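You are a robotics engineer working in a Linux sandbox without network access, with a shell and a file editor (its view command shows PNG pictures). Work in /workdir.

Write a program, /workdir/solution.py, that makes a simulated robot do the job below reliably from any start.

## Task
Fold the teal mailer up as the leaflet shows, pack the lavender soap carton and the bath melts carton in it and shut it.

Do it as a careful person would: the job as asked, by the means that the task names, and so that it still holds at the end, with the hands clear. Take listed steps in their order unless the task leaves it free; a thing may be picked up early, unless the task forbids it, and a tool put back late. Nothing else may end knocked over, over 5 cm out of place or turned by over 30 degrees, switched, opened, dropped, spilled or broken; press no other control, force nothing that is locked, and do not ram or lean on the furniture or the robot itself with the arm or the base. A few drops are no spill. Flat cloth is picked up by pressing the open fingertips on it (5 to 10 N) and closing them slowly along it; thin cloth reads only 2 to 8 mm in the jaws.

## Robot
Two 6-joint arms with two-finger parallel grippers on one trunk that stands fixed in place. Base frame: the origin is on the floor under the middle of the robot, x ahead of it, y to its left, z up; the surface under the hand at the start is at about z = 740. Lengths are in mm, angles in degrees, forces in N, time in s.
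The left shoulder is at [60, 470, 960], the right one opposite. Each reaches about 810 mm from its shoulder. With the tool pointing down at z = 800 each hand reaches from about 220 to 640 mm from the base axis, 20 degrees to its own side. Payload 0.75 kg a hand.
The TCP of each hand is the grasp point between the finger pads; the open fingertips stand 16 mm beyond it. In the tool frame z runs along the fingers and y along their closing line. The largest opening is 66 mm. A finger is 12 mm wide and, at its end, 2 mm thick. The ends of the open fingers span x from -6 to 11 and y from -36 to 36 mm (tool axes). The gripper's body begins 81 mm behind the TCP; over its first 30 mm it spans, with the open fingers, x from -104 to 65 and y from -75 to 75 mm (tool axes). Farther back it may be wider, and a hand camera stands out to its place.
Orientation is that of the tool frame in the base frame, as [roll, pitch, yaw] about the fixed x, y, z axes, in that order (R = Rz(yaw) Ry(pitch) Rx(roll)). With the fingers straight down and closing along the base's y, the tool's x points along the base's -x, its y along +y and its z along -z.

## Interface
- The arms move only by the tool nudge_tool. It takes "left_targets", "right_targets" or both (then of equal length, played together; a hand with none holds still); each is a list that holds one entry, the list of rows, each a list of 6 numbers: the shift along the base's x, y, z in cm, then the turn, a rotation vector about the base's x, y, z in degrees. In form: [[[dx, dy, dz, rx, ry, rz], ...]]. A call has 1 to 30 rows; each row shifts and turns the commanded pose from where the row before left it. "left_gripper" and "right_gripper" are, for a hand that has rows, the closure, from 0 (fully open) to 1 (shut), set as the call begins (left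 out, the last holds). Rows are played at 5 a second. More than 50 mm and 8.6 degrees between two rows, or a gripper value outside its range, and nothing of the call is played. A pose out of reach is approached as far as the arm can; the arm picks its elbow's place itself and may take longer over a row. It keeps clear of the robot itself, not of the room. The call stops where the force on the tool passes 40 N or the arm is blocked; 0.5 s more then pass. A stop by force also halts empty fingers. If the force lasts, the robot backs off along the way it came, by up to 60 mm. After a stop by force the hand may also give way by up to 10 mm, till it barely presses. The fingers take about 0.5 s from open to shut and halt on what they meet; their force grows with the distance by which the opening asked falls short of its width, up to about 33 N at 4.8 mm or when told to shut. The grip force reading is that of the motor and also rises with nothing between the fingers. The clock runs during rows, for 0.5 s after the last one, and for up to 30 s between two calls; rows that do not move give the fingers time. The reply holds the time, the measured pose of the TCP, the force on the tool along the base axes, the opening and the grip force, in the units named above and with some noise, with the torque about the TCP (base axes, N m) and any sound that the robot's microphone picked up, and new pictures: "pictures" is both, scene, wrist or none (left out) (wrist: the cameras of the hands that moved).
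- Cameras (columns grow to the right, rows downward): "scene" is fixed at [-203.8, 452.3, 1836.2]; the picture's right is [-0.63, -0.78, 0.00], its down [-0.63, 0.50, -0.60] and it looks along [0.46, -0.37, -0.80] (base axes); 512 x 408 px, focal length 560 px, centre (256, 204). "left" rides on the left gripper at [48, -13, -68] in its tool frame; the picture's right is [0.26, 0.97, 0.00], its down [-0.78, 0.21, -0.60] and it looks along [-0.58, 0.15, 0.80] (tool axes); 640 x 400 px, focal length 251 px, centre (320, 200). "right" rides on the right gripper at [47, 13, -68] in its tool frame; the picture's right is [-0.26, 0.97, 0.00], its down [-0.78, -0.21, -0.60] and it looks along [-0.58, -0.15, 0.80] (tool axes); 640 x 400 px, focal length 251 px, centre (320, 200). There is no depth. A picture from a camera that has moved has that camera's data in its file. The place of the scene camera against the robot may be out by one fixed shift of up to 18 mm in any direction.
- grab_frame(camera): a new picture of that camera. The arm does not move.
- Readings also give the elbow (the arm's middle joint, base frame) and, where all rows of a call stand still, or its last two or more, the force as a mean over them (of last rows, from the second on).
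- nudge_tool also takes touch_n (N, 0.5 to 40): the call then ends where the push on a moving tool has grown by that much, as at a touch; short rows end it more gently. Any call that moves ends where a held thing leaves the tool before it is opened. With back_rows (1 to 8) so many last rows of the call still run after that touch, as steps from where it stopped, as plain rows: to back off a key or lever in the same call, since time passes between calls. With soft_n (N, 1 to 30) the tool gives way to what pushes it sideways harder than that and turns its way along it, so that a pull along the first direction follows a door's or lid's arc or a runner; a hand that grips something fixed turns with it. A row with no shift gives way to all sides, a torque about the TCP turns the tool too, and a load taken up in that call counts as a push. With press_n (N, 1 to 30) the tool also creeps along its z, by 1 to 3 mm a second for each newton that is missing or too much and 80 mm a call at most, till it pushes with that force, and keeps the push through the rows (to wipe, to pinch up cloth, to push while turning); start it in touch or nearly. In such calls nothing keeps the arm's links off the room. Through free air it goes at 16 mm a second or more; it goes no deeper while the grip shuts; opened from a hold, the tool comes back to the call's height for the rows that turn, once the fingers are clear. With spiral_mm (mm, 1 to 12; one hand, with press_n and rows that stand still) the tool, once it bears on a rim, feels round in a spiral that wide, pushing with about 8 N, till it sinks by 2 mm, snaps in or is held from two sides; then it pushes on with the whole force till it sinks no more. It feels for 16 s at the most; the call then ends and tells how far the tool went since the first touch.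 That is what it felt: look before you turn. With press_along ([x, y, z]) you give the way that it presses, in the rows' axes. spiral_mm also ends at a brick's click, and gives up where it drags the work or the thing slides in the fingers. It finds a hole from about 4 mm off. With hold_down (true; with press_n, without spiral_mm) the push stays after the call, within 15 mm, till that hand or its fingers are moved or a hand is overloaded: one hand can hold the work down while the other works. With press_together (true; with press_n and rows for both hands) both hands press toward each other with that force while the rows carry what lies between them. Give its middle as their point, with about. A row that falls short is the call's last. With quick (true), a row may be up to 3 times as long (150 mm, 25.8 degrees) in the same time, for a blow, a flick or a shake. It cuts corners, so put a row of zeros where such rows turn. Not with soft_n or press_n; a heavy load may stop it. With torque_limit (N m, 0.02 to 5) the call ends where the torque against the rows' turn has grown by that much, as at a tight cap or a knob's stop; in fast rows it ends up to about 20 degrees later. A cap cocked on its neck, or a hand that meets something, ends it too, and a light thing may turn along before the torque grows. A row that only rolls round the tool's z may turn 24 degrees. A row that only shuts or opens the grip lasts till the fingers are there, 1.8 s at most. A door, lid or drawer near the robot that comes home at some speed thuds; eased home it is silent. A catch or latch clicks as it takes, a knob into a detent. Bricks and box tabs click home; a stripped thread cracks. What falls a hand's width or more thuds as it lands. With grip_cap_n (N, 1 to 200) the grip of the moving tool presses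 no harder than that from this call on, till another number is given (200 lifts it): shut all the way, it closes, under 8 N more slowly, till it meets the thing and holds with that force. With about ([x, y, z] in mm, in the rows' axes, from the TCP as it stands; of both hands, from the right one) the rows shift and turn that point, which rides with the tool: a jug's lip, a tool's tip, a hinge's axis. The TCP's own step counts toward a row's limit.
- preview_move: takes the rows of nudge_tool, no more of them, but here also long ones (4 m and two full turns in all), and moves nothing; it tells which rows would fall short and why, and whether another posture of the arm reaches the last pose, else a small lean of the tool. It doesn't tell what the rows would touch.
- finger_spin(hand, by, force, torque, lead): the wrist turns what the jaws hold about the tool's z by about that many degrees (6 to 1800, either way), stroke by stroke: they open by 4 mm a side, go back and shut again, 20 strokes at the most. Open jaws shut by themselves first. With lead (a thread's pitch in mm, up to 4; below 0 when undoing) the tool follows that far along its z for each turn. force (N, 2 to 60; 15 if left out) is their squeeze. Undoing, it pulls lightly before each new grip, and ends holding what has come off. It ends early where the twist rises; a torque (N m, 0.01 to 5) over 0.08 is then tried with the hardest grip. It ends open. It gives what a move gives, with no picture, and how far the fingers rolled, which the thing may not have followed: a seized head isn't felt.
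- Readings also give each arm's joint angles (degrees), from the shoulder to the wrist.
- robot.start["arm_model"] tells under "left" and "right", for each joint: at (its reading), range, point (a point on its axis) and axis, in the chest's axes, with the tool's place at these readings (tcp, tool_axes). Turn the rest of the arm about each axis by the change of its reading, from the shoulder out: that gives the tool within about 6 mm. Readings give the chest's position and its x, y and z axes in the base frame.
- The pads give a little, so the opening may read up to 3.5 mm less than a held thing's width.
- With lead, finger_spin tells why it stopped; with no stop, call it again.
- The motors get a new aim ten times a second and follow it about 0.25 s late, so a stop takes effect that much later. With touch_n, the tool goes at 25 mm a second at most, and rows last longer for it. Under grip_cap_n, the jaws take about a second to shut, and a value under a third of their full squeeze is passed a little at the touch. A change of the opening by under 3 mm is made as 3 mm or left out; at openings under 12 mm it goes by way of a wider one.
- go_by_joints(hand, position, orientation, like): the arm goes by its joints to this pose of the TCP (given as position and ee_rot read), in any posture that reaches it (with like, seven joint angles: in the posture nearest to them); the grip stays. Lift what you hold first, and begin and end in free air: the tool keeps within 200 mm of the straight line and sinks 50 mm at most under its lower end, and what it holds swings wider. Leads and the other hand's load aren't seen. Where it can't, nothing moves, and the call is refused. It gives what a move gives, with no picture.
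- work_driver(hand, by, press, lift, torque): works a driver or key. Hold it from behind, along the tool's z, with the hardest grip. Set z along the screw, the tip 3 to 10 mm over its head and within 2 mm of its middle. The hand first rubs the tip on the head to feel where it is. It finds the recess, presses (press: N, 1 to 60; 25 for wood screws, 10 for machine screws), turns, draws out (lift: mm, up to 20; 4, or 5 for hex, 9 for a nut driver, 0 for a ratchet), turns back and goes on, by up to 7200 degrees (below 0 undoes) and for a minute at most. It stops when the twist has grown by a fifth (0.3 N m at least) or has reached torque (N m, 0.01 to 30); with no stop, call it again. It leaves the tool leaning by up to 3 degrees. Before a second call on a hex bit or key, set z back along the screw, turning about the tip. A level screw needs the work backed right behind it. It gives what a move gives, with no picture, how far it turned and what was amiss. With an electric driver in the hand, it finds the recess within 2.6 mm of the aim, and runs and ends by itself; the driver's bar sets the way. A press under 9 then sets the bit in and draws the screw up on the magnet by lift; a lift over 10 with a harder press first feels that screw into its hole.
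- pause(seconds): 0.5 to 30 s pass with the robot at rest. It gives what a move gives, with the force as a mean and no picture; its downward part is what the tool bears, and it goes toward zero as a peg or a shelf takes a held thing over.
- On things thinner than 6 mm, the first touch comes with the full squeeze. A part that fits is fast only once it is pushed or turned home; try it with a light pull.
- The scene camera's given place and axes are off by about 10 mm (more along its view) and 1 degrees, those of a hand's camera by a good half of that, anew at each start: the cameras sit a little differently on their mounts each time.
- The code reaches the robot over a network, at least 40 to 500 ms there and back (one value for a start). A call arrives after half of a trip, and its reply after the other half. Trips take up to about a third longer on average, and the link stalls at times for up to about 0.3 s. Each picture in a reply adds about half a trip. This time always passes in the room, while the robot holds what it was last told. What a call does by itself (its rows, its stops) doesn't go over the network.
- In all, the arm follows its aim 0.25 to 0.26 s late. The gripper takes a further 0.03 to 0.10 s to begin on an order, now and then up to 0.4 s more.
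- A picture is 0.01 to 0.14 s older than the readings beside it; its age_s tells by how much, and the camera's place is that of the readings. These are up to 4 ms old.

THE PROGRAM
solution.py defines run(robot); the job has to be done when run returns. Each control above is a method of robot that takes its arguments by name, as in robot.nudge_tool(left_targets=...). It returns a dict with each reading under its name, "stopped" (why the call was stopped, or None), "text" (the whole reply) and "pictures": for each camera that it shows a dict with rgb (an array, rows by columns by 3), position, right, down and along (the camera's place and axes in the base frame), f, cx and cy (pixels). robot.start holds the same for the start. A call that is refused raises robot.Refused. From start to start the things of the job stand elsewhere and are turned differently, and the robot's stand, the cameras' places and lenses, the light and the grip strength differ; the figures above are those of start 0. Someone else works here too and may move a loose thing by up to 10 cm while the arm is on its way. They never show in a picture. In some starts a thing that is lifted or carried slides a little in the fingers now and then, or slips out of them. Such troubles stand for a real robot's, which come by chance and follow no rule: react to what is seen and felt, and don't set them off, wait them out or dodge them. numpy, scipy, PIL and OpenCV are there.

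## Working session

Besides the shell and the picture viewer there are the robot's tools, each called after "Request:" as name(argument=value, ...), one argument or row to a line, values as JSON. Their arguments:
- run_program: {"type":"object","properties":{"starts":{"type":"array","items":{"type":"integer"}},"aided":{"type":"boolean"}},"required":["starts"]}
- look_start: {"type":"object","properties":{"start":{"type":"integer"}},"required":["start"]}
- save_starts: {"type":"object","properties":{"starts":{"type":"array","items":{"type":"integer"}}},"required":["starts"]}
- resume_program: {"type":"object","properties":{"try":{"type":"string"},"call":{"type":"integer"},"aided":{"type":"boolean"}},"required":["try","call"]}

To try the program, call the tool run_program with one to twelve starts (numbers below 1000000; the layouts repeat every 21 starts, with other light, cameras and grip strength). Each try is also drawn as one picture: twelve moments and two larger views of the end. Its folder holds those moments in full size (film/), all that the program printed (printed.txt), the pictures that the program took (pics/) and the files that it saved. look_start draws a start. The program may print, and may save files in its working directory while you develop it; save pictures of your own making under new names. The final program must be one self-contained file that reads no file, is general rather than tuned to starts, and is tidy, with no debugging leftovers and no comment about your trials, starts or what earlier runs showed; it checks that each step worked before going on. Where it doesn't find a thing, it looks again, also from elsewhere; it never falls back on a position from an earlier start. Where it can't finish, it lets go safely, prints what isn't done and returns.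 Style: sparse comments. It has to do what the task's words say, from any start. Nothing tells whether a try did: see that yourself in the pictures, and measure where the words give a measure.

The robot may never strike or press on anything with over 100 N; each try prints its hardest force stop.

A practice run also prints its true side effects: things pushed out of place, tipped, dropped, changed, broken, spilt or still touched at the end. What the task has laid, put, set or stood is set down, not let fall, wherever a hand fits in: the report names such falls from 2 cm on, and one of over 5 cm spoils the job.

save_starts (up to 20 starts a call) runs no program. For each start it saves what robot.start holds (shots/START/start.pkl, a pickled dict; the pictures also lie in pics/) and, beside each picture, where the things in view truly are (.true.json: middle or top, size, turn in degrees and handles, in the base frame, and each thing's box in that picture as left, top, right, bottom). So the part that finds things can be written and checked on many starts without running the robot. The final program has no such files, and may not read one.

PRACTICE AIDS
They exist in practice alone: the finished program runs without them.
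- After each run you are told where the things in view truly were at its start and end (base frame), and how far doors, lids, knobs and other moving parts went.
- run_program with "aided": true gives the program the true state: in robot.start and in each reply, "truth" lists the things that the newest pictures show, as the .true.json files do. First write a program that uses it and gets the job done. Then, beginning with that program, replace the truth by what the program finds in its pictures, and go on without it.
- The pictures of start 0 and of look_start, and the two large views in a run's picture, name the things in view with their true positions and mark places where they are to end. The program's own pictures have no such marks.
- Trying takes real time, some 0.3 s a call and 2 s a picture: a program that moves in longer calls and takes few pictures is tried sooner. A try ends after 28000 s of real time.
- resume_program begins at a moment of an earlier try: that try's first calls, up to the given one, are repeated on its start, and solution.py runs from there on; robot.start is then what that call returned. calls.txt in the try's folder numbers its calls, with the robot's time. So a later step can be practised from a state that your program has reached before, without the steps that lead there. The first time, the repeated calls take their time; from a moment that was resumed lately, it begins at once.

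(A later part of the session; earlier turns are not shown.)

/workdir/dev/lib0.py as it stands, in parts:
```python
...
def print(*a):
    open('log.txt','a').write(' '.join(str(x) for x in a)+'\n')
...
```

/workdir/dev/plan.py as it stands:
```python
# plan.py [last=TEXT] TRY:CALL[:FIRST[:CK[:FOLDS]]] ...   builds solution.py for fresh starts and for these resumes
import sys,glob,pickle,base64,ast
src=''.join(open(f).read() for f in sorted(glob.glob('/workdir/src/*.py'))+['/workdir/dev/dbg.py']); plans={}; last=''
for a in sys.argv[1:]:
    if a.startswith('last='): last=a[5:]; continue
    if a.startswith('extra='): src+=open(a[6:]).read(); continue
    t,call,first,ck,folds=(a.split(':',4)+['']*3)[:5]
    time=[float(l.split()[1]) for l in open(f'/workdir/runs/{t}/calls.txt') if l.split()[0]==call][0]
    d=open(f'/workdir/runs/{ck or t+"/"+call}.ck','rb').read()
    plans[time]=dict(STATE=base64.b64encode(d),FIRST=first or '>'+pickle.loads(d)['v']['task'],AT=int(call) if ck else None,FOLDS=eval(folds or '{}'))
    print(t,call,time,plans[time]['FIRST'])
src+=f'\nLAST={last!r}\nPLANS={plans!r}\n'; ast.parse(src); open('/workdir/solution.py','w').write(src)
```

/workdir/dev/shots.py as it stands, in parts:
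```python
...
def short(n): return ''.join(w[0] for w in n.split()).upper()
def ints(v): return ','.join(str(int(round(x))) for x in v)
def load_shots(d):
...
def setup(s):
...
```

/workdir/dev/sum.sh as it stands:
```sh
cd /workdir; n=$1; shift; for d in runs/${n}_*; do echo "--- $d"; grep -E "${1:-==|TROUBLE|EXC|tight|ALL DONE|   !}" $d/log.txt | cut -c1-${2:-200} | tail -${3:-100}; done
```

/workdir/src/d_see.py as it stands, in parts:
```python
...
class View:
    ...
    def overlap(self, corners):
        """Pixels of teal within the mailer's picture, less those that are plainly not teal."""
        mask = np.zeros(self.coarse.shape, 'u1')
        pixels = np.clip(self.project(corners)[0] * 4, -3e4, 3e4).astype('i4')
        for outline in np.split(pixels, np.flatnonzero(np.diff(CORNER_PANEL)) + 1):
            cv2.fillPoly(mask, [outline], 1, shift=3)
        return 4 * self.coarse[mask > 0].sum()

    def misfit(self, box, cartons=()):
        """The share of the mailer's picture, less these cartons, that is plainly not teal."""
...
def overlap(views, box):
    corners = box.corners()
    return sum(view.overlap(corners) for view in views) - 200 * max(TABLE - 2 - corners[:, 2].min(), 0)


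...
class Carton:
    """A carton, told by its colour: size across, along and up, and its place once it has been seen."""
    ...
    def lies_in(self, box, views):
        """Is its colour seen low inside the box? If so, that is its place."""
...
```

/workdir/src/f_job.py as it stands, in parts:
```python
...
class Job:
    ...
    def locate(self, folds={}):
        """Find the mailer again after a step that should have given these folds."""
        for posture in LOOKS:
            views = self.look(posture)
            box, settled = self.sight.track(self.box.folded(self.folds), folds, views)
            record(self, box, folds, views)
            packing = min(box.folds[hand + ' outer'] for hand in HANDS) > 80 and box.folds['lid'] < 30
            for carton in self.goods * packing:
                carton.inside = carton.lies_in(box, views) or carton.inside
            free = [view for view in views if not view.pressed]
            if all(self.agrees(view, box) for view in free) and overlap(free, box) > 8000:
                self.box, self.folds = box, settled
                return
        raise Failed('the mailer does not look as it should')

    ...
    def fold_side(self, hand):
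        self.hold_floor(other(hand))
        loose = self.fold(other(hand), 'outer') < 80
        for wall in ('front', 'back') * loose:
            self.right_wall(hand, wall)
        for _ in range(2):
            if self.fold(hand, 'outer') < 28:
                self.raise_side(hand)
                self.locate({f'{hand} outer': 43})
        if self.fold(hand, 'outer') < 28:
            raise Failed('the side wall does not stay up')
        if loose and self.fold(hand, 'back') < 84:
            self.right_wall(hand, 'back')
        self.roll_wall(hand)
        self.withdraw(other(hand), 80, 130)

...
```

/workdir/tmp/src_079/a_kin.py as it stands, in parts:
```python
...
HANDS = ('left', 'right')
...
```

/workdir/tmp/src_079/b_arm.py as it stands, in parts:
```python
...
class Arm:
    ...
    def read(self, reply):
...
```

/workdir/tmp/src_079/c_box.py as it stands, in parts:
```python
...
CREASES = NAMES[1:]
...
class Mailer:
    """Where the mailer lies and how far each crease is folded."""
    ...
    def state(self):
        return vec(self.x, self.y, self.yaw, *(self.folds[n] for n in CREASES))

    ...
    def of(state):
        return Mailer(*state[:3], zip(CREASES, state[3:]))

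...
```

Request:
run_program(
  starts=[1,2,3,4,6],
  aided=true,
)

```text
start 1: the program ran to its end; ended at 80 s after 37 calls; force stops 0; side effects: none; picture: runs/080_start1/film.png
truly, at the start (base frame, mm): teal mailer middle [375.0, 124.0, 741.0], turned -87.0 degrees; lavender soap carton middle [542.0, 460.0, 749.0], turned 20.0 degrees; teal mailer inside top [379.0, 124.0, 743.0], turned -87.0 degrees; bath melts carton middle [445.0, -170.0, 749.0], turned 129.0 degrees; teal mailer left wall top middle [366.0, 284.0, 741.0], turned to 0.0 degrees (shut 90.0, open 0.0); teal mailer left inner wall middle [364.0, 318.0, 741.0], turned to 0.0 degrees (shut 90.0, open 0.0); teal mailer left outer wall middle [368.0, 249.0, 741.0], turned to -0.0 degrees (shut 90.0, open 0.0); teal mailer left back ear middle [455.0, 244.0, 741.0], turned to 0.0 degrees (shut 90.0, open 0.0); teal mailer left front ear middle [282.0, 234.0, 741.0], turned to -0.0 degrees (shut 90.0, open 0.0); teal mailer right front ear middle [295.0, 4.0, 741.0], turned to -0.0 degrees (shut 90.0, open 0.0); teal mailer right wall top middle [384.0, -35.0, 741.0], turned to 0.0 degrees (shut 90.0, open 0.0); teal mailer right outer wall middle [382.0, -1.0, 741.0], turned to -0.0 degrees (shut 90.0, open 0.0); teal mailer right inner wall middle [386.0, -70.0, 741.0], turned to 0.0 degrees (shut 90.0, open 0.0); teal mailer left lid wing middle [544.0, 239.0, 741.0], turned to 0.0 degrees (shut 90.0, open 0.0); teal mailer back wall middle [463.0, 129.0, 741.0], turned to -0.0 degrees (shut 90.0, open 0.0); teal mailer front wall middle [287.0, 119.0, 741.0], turned to 0.0 degrees (shut 90.0, open 0.0)
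truly, at the end (base frame, mm): teal mailer middle [375.0, 124.0, 741.0], turned -87.0 degrees; lavender soap carton middle [542.0, 460.0, 749.0], turned 20.0 degrees; teal mailer inside top [379.0, 124.0, 743.0], turned -87.0 degrees; bath melts carton middle [445.0, -170.0, 749.0], turned 129.0 degrees; teal mailer left outer wall middle [368.0, 249.0, 741.0], turned to -0.0 degrees (shut 90.0, open 0.0); teal mailer left front ear middle [282.0, 234.0, 741.0], turned to -0.0 degrees (shut 90.0, open 0.0); teal mailer front wall middle [287.0, 119.0, 741.0], turned to 0.0 degrees (shut 90.0, open 0.0); teal mailer left wall top middle [366.0, 284.0, 741.0], turned to 0.0 degrees (shut 90.0, open 0.0); teal mailer right inner wall middle [386.0, -70.0, 741.0], turned to 0.0 degrees (shut 90.0, open 0.0); teal mailer left back ear middle [455.0, 244.0, 741.0], turned to 0.0 degrees (shut 90.0, open 0.0); teal mailer back wall middle [463.0, 129.0, 741.0], turned to -0.0 degrees (shut 90.0, open 0.0); teal mailer left inner wall middle [364.0, 318.0, 741.0], turned to 0.0 degrees (shut 90.0, open 0.0); teal mailer right wall top middle [384.0, -35.0, 741.0], turned to 0.0 degrees (shut 90.0, open 0.0); teal mailer right outer wall middle [382.0, -1.0, 741.0], turned to -0.0 degrees (shut 90.0, open 0.0); teal mailer right front ear middle [295.0, 4.0, 741.0], turned to -0.0 degrees (shut 90.0, open 0.0); teal mailer left lid wing middle [544.0, 239.0, 741.0], turned to 0.0 degrees (shut 90.0, open 0.0)
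truly, parts that move: teal mailer left wall top turns from 90 (shut) to 0 (open) degrees: 0 at the start, 0 to 0 on the way, 0 at the end; teal mailer left inner wall turns from 90 (shut) to 0 (open) degrees: 0 at the start, 0 to 0 on the way, 0 at the end; teal mailer left outer wall turns from 90 (shut) to 0 (open) degrees: -0 at the start, -0 to -0 on the way, -0 at the end; teal mailer left back ear turns from 90 (shut) to 0 (open) degrees: 0 at the start, 0 to 0 on the way, 0 at the end; teal mailer left front ear turns from 90 (shut) to 0 (open) degrees: -0 at the start, -0 to -0 on the way, -0 at the end; teal mailer right front ear turns from 90 (shut) to 0 (open) degrees: -0 at the start, -0 to -0 on the way, -0 at the end; teal mailer right wall top turns from 90 (shut) to 0 (open) degrees: 0 at the start, 0 to 0 on the way, 0 at the end; teal mailer right outer wall turns from 90 (shut) to 0 (open) degrees: -0 at the start, -0 to -0 on the way, -0 at the end

start 2: the program ran to its end; ended at 82 s after 37 calls; force stops 0; side effects: none; picture: runs/080_start2/film.png
truly, at the start (base frame, mm): teal mailer middle [350.0, -44.0, 741.0], turned 26.0 degrees; lavender soap carton middle [589.0, 337.0, 749.0], turned -71.0 degrees; teal mailer inside top [348.0, -40.0, 743.0], turned 26.0 degrees; bath melts carton middle [415.0, -281.0, 749.0], turned 41.0 degrees; teal mailer front wall middle [389.0, -122.0, 741.0], turned to 0.0 degrees (shut 90.0, open 0.0); teal mailer right lid wing middle [367.0, 160.0, 741.0], turned to 0.0 degrees (shut 90.0, open 0.0); teal mailer left front ear middle [285.0, -172.0, 741.0], turned to -0.0 degrees (shut 90.0, open 0.0); teal mailer right back ear middle [415.0, 85.0, 741.0], turned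 to 0.0 degrees (shut 90.0, open 0.0); teal mailer lid middle [273.0, 113.0, 741.0], turned to -0.0 degrees (shut 90.0, open 0.0); teal mailer back wall middle [311.0, 35.0, 741.0], turned to -0.0 degrees (shut 90.0, open 0.0); teal mailer right front ear middle [491.0, -71.0, 741.0], turned to -0.0 degrees (shut 90.0, open 0.0); teal mailer left outer wall middle [238.0, -99.0, 741.0], turned to -0.0 degrees (shut 90.0, open 0.0); teal mailer right outer wall middle [462.0, 12.0, 741.0], turned to -0.0 degrees (shut 90.0, open 0.0); teal mailer tuck flap middle [236.0, 187.0, 741.0], turned to -0.0 degrees (shut 90.0, open 0.0); teal mailer right wall top middle [493.0, 27.0, 741.0], turned to 0.0 degrees (shut 90.0, open 0.0); teal mailer right inner wall middle [524.0, 42.0, 741.0], turned to 0.0 degrees (shut 90.0, open 0.0)
truly, at the end (base frame, mm): teal mailer middle [350.0, -44.0, 741.0], turned 26.0 degrees; lavender soap carton middle [589.0, 337.0, 749.0], turned -71.0 degrees; teal mailer inside top [348.0, -40.0, 743.0], turned 26.0 degrees; bath melts carton middle [415.0, -281.0, 749.0], turned 41.0 degrees; teal mailer left front ear middle [285.0, -172.0, 741.0], turned to -0.0 degrees (shut 90.0, open 0.0); teal mailer right lid wing middle [367.0, 160.0, 741.0], turned to 0.0 degrees (shut 90.0, open 0.0); teal mailer front wall middle [389.0, -122.0, 741.0], turned to 0.0 degrees (shut 90.0, open 0.0); teal mailer lid middle [273.0, 113.0, 741.0], turned to -0.0 degrees (shut 90.0, open 0.0); teal mailer tuck flap middle [236.0, 187.0, 741.0], turned to -0.0 degrees (shut 90.0, open 0.0); teal mailer left outer wall middle [238.0, -99.0, 741.0], turned to -0.0 degrees (shut 90.0, open 0.0); teal mailer right back ear middle [415.0, 85.0, 741.0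], turned to 0.0 degrees (shut 90.0, open 0.0); teal mailer left wall top middle [206.0, -114.0, 741.0], turned to -0.0 degrees (shut 90.0, open 0.0); teal mailer back wall middle [311.0, 35.0, 741.0], turned to -0.0 degrees (shut 90.0, open 0.0); teal mailer left inner wall middle [176.0, -129.0, 741.0], turned to -0.0 degrees (shut 90.0, open 0.0); teal mailer right front ear middle [491.0, -71.0, 741.0], turned to -0.0 degrees (shut 90.0, open 0.0); teal mailer left lid wing middle [178.0, 67.0, 741.0], turned to 0.0 degrees (shut 90.0, open 0.0)
truly, parts that move: teal mailer front wall turns from 90 (shut) to 0 (open) degrees: 0 at the start, 0 to 0 on the way, 0 at the end; teal mailer right lid wing turns from 90 (shut) to 0 (open) degrees: 0 at the start, 0 to 0 on the way, 0 at the end; teal mailer left front ear turns from 90 (shut) to 0 (open) degrees: -0 at the start, -0 to -0 on the way, -0 at the end; teal mailer right back ear turns from 90 (shut) to 0 (open) degrees: 0 at the start, 0 to 0 on the way, 0 at the end; teal mailer lid turns from 90 (shut) to 0 (open) degrees: -0 at the start, -0 to -0 on the way, -0 at the end; teal mailer back wall turns from 90 (shut) to 0 (open) degrees: -0 at the start, -0 to -0 on the way, -0 at the end; teal mailer right front ear turns from 90 (shut) to 0 (open) degrees: -0 at the start, -0 to -0 on the way, -0 at the end; teal mailer left outer wall turns from 90 (shut) to 0 (open) degrees: -0 at the start, -0 to -0 on the way, -0 at the end

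start 3: the program ran to its end; ended at 82 s after 37 calls; force stops 0; side effects: none; picture: runs/080_start3/film.png
truly, at the start (base frame, mm): teal mailer middle [303.0, 68.0, 741.0], turned -90.0 degrees; lavender soap carton middle [456.0, 439.0, 749.0], turned -54.0 degrees; teal mailer inside top [307.0, 68.0, 743.0], turned -90.0 degrees; bath melts carton middle [558.0, -111.0, 749.0], turned 90.0 degrees; teal mailer right back ear middle [390.0, -47.0, 741.0], turned to 0.0 degrees (shut 90.0, open 0.0); teal mailer right outer wall middle [303.0, -57.0, 741.0], turned to -0.0 degrees (shut 90.0, open 0.0); teal mailer right wall top middle [303.0, -92.0, 741.0], turned to 0.0 degrees (shut 90.0, open 0.0); teal mailer right inner wall middle [303.0, -126.0, 741.0], turned to 0.0 degrees (shut 90.0, open 0.0); teal mailer right lid wing middle [478.0, -37.0, 741.0], turned to 0.0 degrees (shut 90.0, open 0.0); teal mailer back wall middle [391.0, 68.0, 741.0], turned to -0.0 degrees (shut 90.0, open 0.0); teal mailer right front ear middle [216.0, -47.0, 741.0], turned to -0.0 degrees (shut 90.0, open 0.0); teal mailer lid middle [477.0, 68.0, 741.0], turned to -0.0 degrees (shut 90.0, open 0.0); teal mailer front wall middle [215.0, 68.0, 741.0], turned to 0.0 degrees (shut 90.0, open 0.0); teal mailer left inner wall middle [303.0, 262.0, 741.0], turned to 0.0 degrees (shut 90.0, open 0.0); teal mailer left wall top middle [303.0, 228.0, 741.0], turned to 0.0 degrees (shut 90.0, open 0.0); teal mailer left back ear middle [389.0, 183.0, 741.0], turned to 0.0 degrees (shut 90.0, open 0.0)
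truly, at the end (base frame, mm): teal mailer middle [303.0, 68.0, 741.0], turned -90.0 degrees; lavender soap carton middle [456.0, 439.0, 749.0], turned -54.0 degrees; teal mailer inside top [307.0, 68.0, 743.0], turned -90.0 degrees; bath melts carton middle [558.0, -111.0, 749.0], turned 90.0 degrees; teal mailer left outer wall middle [303.0, 193.0, 741.0], turned to -0.0 degrees (shut 90.0, open 0.0); teal mailer right inner wall middle [303.0, -126.0, 741.0], turned to 0.0 degrees (shut 90.0, open 0.0); teal mailer left back ear middle [389.0, 183.0, 741.0], turned to 0.0 degrees (shut 90.0, open 0.0); teal mailer left wall top middle [303.0, 228.0, 741.0], turned to 0.0 degrees (shut 90.0, open 0.0); teal mailer right wall top middle [303.0, -92.0, 741.0], turned to 0.0 degrees (shut 90.0, open 0.0); teal mailer left inner wall middle [303.0, 262.0, 741.0], turned to 0.0 degrees (shut 90.0, open 0.0); teal mailer right outer wall middle [303.0, -57.0, 741.0], turned to -0.0 degrees (shut 90.0, open 0.0); teal mailer left front ear middle [216.0, 183.0, 741.0], turned to -0.0 degrees (shut 90.0, open 0.0); teal mailer back wall middle [391.0, 68.0, 741.0], turned to -0.0 degrees (shut 90.0, open 0.0); teal mailer right back ear middle [390.0, -47.0, 741.0], turned to 0.0 degrees (shut 90.0, open 0.0); teal mailer left lid wing middle [478.0, 173.0, 741.0], turned to 0.0 degrees (shut 90.0, open 0.0); teal mailer front wall middle [215.0, 68.0, 741.0], turned to 0.0 degrees (shut 90.0, open 0.0)
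truly, parts that move: teal mailer right back ear turns from 90 (shut) to 0 (open) degrees: 0 at the start, 0 to 0 on the way, 0 at the end; teal mailer right outer wall turns from 90 (shut) to 0 (open) degrees: -0 at the start, -0 to -0 on the way, -0 at the end; teal mailer right wall top turns from 90 (shut) to 0 (open) degrees: 0 at the start, 0 to 0 on the way, 0 at the end; teal mailer right inner wall turns from 90 (shut) to 0 (open) degrees: 0 at the start, 0 to 0 on the way, 0 at the end; teal mailer right lid wing turns from 90 (shut) to 0 (open) degrees: 0 at the start, 0 to 0 on the way, 0 at the end; teal mailer back wall turns from 90 (shut) to 0 (open) degrees: -0 at the start, -0 to -0 on the way, -0 at the end; teal mailer right front ear turns from 90 (shut) to 0 (open) degrees: -0 at the start, -0 to -0 on the way, -0 at the end; teal mailer lid turns from 90 (shut) to 0 (open) degrees: -0 at the start, -0 to -0 on the way, -0 at the end

start 4: the program ran to its end; ended at 80 s after 37 calls; force stops 0; side effects: none; picture: runs/080_start4/film.png
truly, at the start (base frame, mm): teal mailer middle [394.0, -86.0, 741.0], turned 53.0 degrees; lavender soap carton middle [581.0, 403.0, 749.0], turned -7.0 degrees; teal mailer inside top [391.0, -84.0, 743.0], turned 53.0 degrees; bath melts carton middle [595.0, -174.0, 749.0], turned -72.0 degrees; teal mailer right lid wing middle [317.0, 102.0, 741.0], turned to 0.0 degrees (shut 90.0, open 0.0); teal mailer right back ear middle [393.0, 57.0, 741.0], turned to 0.0 degrees (shut 90.0, open 0.0); teal mailer right inner wall middle [510.0, 69.0, 741.0], turned to 0.0 degrees (shut 90.0, open 0.0); teal mailer right wall top middle [489.0, 42.0, 741.0], turned to 0.0 degrees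 (shut 90.0, open 0.0); teal mailer left outer wall middle [319.0, -187.0, 741.0], turned to -0.0 degrees (shut 90.0, open 0.0); teal mailer left wall top middle [299.0, -215.0, 741.0], turned to 0.0 degrees (shut 90.0, open 0.0); teal mailer right outer wall middle [469.0, 14.0, 741.0], turned to -0.0 degrees (shut 90.0, open 0.0); teal mailer left back ear middle [256.0, -127.0, 741.0], turned to 0.0 degrees (shut 90.0, open 0.0); teal mailer left inner wall middle [278.0, -242.0, 741.0], turned to 0.0 degrees (shut 90.0, open 0.0); teal mailer left front ear middle [395.0, -230.0, 741.0], turned to -0.0 degrees (shut 90.0, open 0.0); teal mailer lid middle [254.0, 18.0, 741.0], turned to -0.0 degrees (shut 90.0, open 0.0); teal mailer back wall middle [323.0, -34.0, 741.0], turned to -0.0 degrees (shut 90.0, open 0.0)
truly, at the end (base frame, mm): teal mailer middle [394.0, -86.0, 741.0], turned 53.0 degrees; lavender soap carton middle [581.0, 403.0, 749.0], turned -7.0 degrees; teal mailer inside top [391.0, -84.0, 743.0], turned 53.0 degrees; bath melts carton middle [595.0, -174.0, 749.0], turned -72.0 degrees; teal mailer left outer wall middle [319.0, -187.0, 741.0], turned to -0.0 degrees (shut 90.0, open 0.0); teal mailer left wall top middle [299.0, -215.0, 741.0], turned to 0.0 degrees (shut 90.0, open 0.0); teal mailer right lid wing middle [317.0, 102.0, 741.0], turned to 0.0 degrees (shut 90.0, open 0.0); teal mailer left front ear middle [395.0, -230.0, 741.0], turned to -0.0 degrees (shut 90.0, open 0.0); teal mailer left inner wall middle [278.0, -242.0, 741.0], turned to 0.0 degrees (shut 90.0, open 0.0); teal mailer left back ear middle [256.0, -127.0, 741.0], turned to 0.0 degrees (shut 90.0, open 0.0); teal mailer right back ear middle [393.0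, 57.0, 741.0], turned to 0.0 degrees (shut 90.0, open 0.0); teal mailer front wall middle [464.0, -139.0, 741.0], turned to 0.0 degrees (shut 90.0, open 0.0); teal mailer back wall middle [323.0, -34.0, 741.0], turned to -0.0 degrees (shut 90.0, open 0.0); teal mailer lid middle [254.0, 18.0, 741.0], turned to -0.0 degrees (shut 90.0, open 0.0); teal mailer tuck flap middle [188.0, 67.0, 741.0], turned to -0.0 degrees (shut 90.0, open 0.0); teal mailer left lid wing middle [191.0, -67.0, 741.0], turned to 0.0 degrees (shut 90.0, open 0.0)
truly, parts that move: teal mailer right lid wing turns from 90 (shut) to 0 (open) degrees: 0 at the start, 0 to 0 on the way, 0 at the end; teal mailer right back ear turns from 90 (shut) to 0 (open) degrees: 0 at the start, 0 to 0 on the way, 0 at the end; teal mailer right inner wall turns from 90 (shut) to 0 (open) degrees: 0 at the start, 0 to 0 on the way, 0 at the end; teal mailer right wall top turns from 90 (shut) to 0 (open) degrees: 0 at the start, 0 to 0 on the way, 0 at the end; teal mailer left outer wall turns from 90 (shut) to 0 (open) degrees: -0 at the start, -0 to -0 on the way, -0 at the end; teal mailer left wall top turns from 90 (shut) to 0 (open) degrees: 0 at the start, 0 to 0 on the way, 0 at the end; teal mailer right outer wall turns from 90 (shut) to 0 (open) degrees: -0 at the start, -0 to -0 on the way, -0 at the end; teal mailer left back ear turns from 90 (shut) to 0 (open) degrees: 0 at the start, 0 to 0 on the way, 0 at the end

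start 6: the program ran to its end; ended at 80 s after 37 calls; force stops 0; side effects: none; picture: runs/080_start6/film.png
truly, at the start (base frame, mm): teal mailer middle [316.0, -99.0, 741.0], turned -124.0 degrees; lavender soap carton middle [464.0, 170.0, 749.0], turned -92.0 degrees; teal mailer inside top [319.0, -101.0, 743.0], turned -124.0 degrees; bath melts carton middle [432.0, -434.0, 749.0], turned -76.0 degrees; teal mailer right lid wing middle [403.0, -283.0, 741.0], turned to 0.0 degrees (shut 90.0, open 0.0); teal mailer tuck flap middle [530.0, -241.0, 741.0], turned to -0.0 degrees (shut 90.0, open 0.0); teal mailer lid middle [461.0, -195.0, 741.0], turned to -0.0 degrees (shut 90.0, open 0.0); teal mailer right back ear middle [324.0, -243.0, 741.0], turned to 0.0 degrees (shut 90.0, open 0.0); teal mailer left front ear middle [307.0, 45.0, 741.0], turned to -0.0 degrees (shut 90.0, open 0.0); teal mailer back wall middle [389.0, -148.0, 741.0], turned to -0.0 degrees (shut 90.0, open 0.0); teal mailer left outer wall middle [385.0, 5.0, 741.0], turned to -0.0 degrees (shut 90.0, open 0.0); teal mailer front wall middle [243.0, -51.0, 741.0], turned to 0.0 degrees (shut 90.0, open 0.0); teal mailer left wall top middle [404.0, 34.0, 741.0], turned to 0.0 degrees (shut 90.0, open 0.0); teal mailer right outer wall middle [247.0, -203.0, 741.0], turned to -0.0 degrees (shut 90.0, open 0.0); teal mailer right wall top middle [227.0, -232.0, 741.0], turned to 0.0 degrees (shut 90.0, open 0.0); teal mailer left inner wall middle [423.0, 63.0, 741.0], turned to 0.0 degrees (shut 90.0, open 0.0)
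truly, at the end (base frame, mm): teal mailer middle [316.0, -99.0, 741.0], turned -124.0 degrees; lavender soap carton middle [464.0, 170.0, 749.0], turned -92.0 degrees; teal mailer inside top [319.0, -101.0, 743.0], turned -124.0 degrees; bath melts carton middle [432.0, -434.0, 749.0], turned -76.0 degrees; teal mailer right back ear middle [324.0, -243.0, 741.0], turned to 0.0 degrees (shut 90.0, open 0.0); teal mailer back wall middle [389.0, -148.0, 741.0], turned to -0.0 degrees (shut 90.0, open 0.0); teal mailer right outer wall middle [247.0, -203.0, 741.0], turned to -0.0 degrees (shut 90.0, open 0.0); teal mailer right lid wing middle [403.0, -283.0, 741.0], turned to 0.0 degrees (shut 90.0, open 0.0); teal mailer right wall top middle [227.0, -232.0, 741.0], turned to 0.0 degrees (shut 90.0, open 0.0); teal mailer lid middle [461.0, -195.0, 741.0], turned to -0.0 degrees (shut 90.0, open 0.0); teal mailer left front ear middle [307.0, 45.0, 741.0], turned to -0.0 degrees (shut 90.0, open 0.0); teal mailer left inner wall middle [423.0, 63.0, 741.0], turned to 0.0 degrees (shut 90.0, open 0.0); teal mailer right inner wall middle [209.0, -261.0, 741.0], turned to 0.0 degrees (shut 90.0, open 0.0); teal mailer left wall top middle [404.0, 34.0, 741.0], turned to 0.0 degrees (shut 90.0, open 0.0); teal mailer right front ear middle [180.0, -147.0, 741.0], turned to -0.0 degrees (shut 90.0, open 0.0); teal mailer front wall middle [243.0, -51.0, 741.0], turned to 0.0 degrees (shut 90.0, open 0.0)
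truly, parts that move: teal mailer right lid wing turns from 90 (shut) to 0 (open) degrees: 0 at the start, 0 to 0 on the way, 0 at the end; teal mailer tuck flap turns from 90 (shut) to 0 (open) degrees: -0 at the start, -0 to -0 on the way, -0 at the end; teal mailer lid turns from 90 (shut) to 0 (open) degrees: -0 at the start, -0 to -0 on the way, -0 at the end; teal mailer right back ear turns from 90 (shut) to 0 (open) degrees: 0 at the start, 0 to 0 on the way, 0 at the end; teal mailer left front ear turns from 90 (shut) to 0 (open) degrees: -0 at the start, -0 to -0 on the way, -0 at the end; teal mailer back wall turns from 90 (shut) to 0 (open) degrees: -0 at the start, -0 to -0 on the way, -0 at the end; teal mailer left outer wall turns from 90 (shut) to 0 (open) degrees: -0 at the start, -0 to -0 on the way, -0 at the end; teal mailer front wall turns from 90 (shut) to 0 (open) degrees: 0 at the start, 0 to 0 on the way, 0 at the end
```

```bash
cd /workdir && sh dev/sum.sh 080 '==|TROUBLE|EXC|tight|ALL DONE|heard|limit' 150 40
```

```text
--- runs/080_start1
EXC TypeError("can't multiply sequence by non-int of type 'numpy.bool'") main:1719 do:1550 achieve:1716 achieve:1533 locate:805
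--- runs/080_start2
EXC TypeError("can't multiply sequence by non-int of type 'numpy.bool'") main:1719 do:1550 achieve:1716 achieve:1533 locate:805
--- runs/080_start3
EXC TypeError("can't multiply sequence by non-int of type 'numpy.bool'") main:1719 do:1550 achieve:1716 achieve:1533 locate:805
--- runs/080_start4
EXC TypeError("can't multiply sequence by non-int of type 'numpy.bool'") main:1719 do:1550 achieve:1716 achieve:1533 locate:805
--- runs/080_start6
EXC TypeError("can't multiply sequence by non-int of type 'numpy.bool'") main:1719 do:1550 achieve:1716 achieve:1533 locate:805
```

```bash
cd /workdir && python3 - <<'E'
p='src/f_job.py'; s=open(p).read()
def rep(a,b,n=1):
    global s
    assert s.count(a)==n,(a,s.count(a))
    s=s.replace(a,b)
rep("""            packing = min(box.folds[hand + ' outer'] for hand in HANDS) > 80 and box.folds['lid'] < 30
            for carton in self.goods * packing:
                carton.inside = carton.lies_in(box, views) or carton.inside
""","""            if min(box.folds[hand + ' outer'] for hand in HANDS) > 80 and box.folds['lid'] < 30:
                for carton in self.goods:
                    carton.inside = carton.lies_in(box, views) or carton.inside
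""")
rep("for wall in ('front', 'back') * loose:","for wall in ('front', 'back') if loose else ():")
open(p,'w').write(s)
E
cat dev/shots.py | head -40; cat dev/load.py
```

```text
exec(open('/workdir/dev/load.py').read())
import os,re
from PIL import Image
def short(n): return ''.join(w[0] for w in n.split()).upper()
def ints(v): return ','.join(str(int(round(x))) for x in v)
def load_shots(d):
    S=pickle.load(open(d+'/shots.pkl','rb'))
    files={c:sorted(glob.glob(f'{d}/pics/*_{c}.png'),key=lambda f:int(os.path.basename(f).split('_')[0])) for c in ('left','right','scene')}
    off={}
    for s in S:
        for v in s['views']:
            c=v['cam']
            if c not in off: off[c]=[k for k,f in enumerate(files[c][:v['k']+400]) if abs(k-v['k'])<3 and np.array(Image.open(f).convert('RGB')).sum()==v['sum']][0]-v['k']
            v['file']=files[c][v['k']+off[c]]
    return S
def setup(s):
    arms={h:Arm(h) for h in HANDS}; sight=Sight(arms); sight.errors[:]=s['errors']; sight.certainty=s['certainty']
    views=[]
    for v in s['views']:
        a=arms.get(v['cam'])
        if a: a.q,a.push,a.camera,a.width=v['q'],v['push'],s['camera'][v['cam']],66
        rgb=np.array(Image.open(v['file']).convert('RGB'))
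        if rgb.sum()!=v['sum']: print('sum differs',v['file'])
        w=sight.view({**v['pic'],'rgb':rgb},a); w.raw=rgb; views.append(w)
    return sight,views
def draw(view,box,col=(255,0,0),img=None):
    img=view.raw.copy() if img is None else img
    for n,(_,_,_,o) in PANELS.items():
        p,R=box.frame(n); P=p+np.c_[o,np.zeros(len(o))]@R.T
        x,dd=view.project(P)
        if (dd>10).all(): cv2.polylines(img,[np.round(x*8).astype('i4')],True,col,1,cv2.LINE_AA,3)
    return img
def row(imgs,h=400):
    return np.hstack([cv2.resize(i,(int(i.shape[1]*h/i.shape[0]),h),interpolation=cv2.INTER_AREA) for i in imgs])
import glob,pickle,sys,json
for f in sorted(glob.glob('/workdir/src/*.py')): exec(compile(open(f).read(),f,'exec'))
np.set_printoptions(precision=2,suppress=True,linewidth=200)
```

```bash
cd /workdir && cat > dev/t_loc.py <<'E'
# offline run of Job.locate on recorded shots: t_loc.py runs/DIR i j ...
exec(open('/workdir/dev/shots.py').read())
import time
def record(self,box,folds,views):
    d=box.state()-S[i]['truth']
    print(i,S[i]['tag'],d[:3],round(overlap([v for v in views if not v.pressed],box)/1000),'mis',ints(100*v.misfit(box,[c for c in self.goods if c.inside]) for v in views if not v.pressed),' '.join(f'{short(n)}={box.folds[n]:.0f}({t:.0f})' for n,t in zip(CREASES,S[i]['truth'][3:]) if n in folds or abs(box.folds[n]-t)>9))
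S=load_shots(sys.argv[1])
for i in [int(a) for a in sys.argv[2:]] or range(len(S)):
    s=S[i]; j=Job.__new__(Job); j.sight,views=setup(s); j.box=Mailer.of(s['last']); j.folds=j.box.folds
    j.goods=Carton('l',(52,76,19),lavender),Carton('b',(46,70,18),yellow); j.look=lambda q:views
    LOOKS=LOOKS[:1]
    try: j.locate(s['folds']); print('   inside',[c.inside for c in j.goods]) if any(c.inside for c in j.goods) else 0
    except Failed as e: print('   ',e)
E
python3 dev/t_loc.py runs/079_start0 0 5 20; python3 dev/t_loc.py runs/078_start11 | tail -12; python3 dev/plan.py
```

```text
0 find the mailer and the cartons [-0.25  0.18 -0.03] 71 mis 0,0,0 
5 raise the back wall [ 0.85 -0.85 -0.65] 48 mis 0,0 B=6(6)
20 fold the right ears in [ 0.52 -1.42  0.27] 38 mis 1,1 
5 fold in the tuck flap and the right wing [ 1.35 -0.29  0.37] 24 mis 14,19,16 T=71(73) RW=98(98)
   inside [True, True]
6 fold in the tuck flap and the left wing [ 1.1  -0.64 -0.2 ] 15 mis 14,13 
   inside [True, True]
7 fold in the tuck flap and the left wing [ 1.79 -0.8   0.29] 23 mis 15,16,12 T=71(73) LW=101(98)
   inside [True, True]
8 shut the lid [ 1.54 -0.62  0.19] 23 mis 16,18,12 L=1(-1)
   inside [True, True]
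9 shut the lid [ 1.56 -0.69  0.2 ] 23 mis 17,18,14 L=1(-1)
   inside [True, True]
10 shut the lid [ 1.4  -0.82  0.11] 23 mis 18,17,14 L=1(-1)
   inside [True, True]
```

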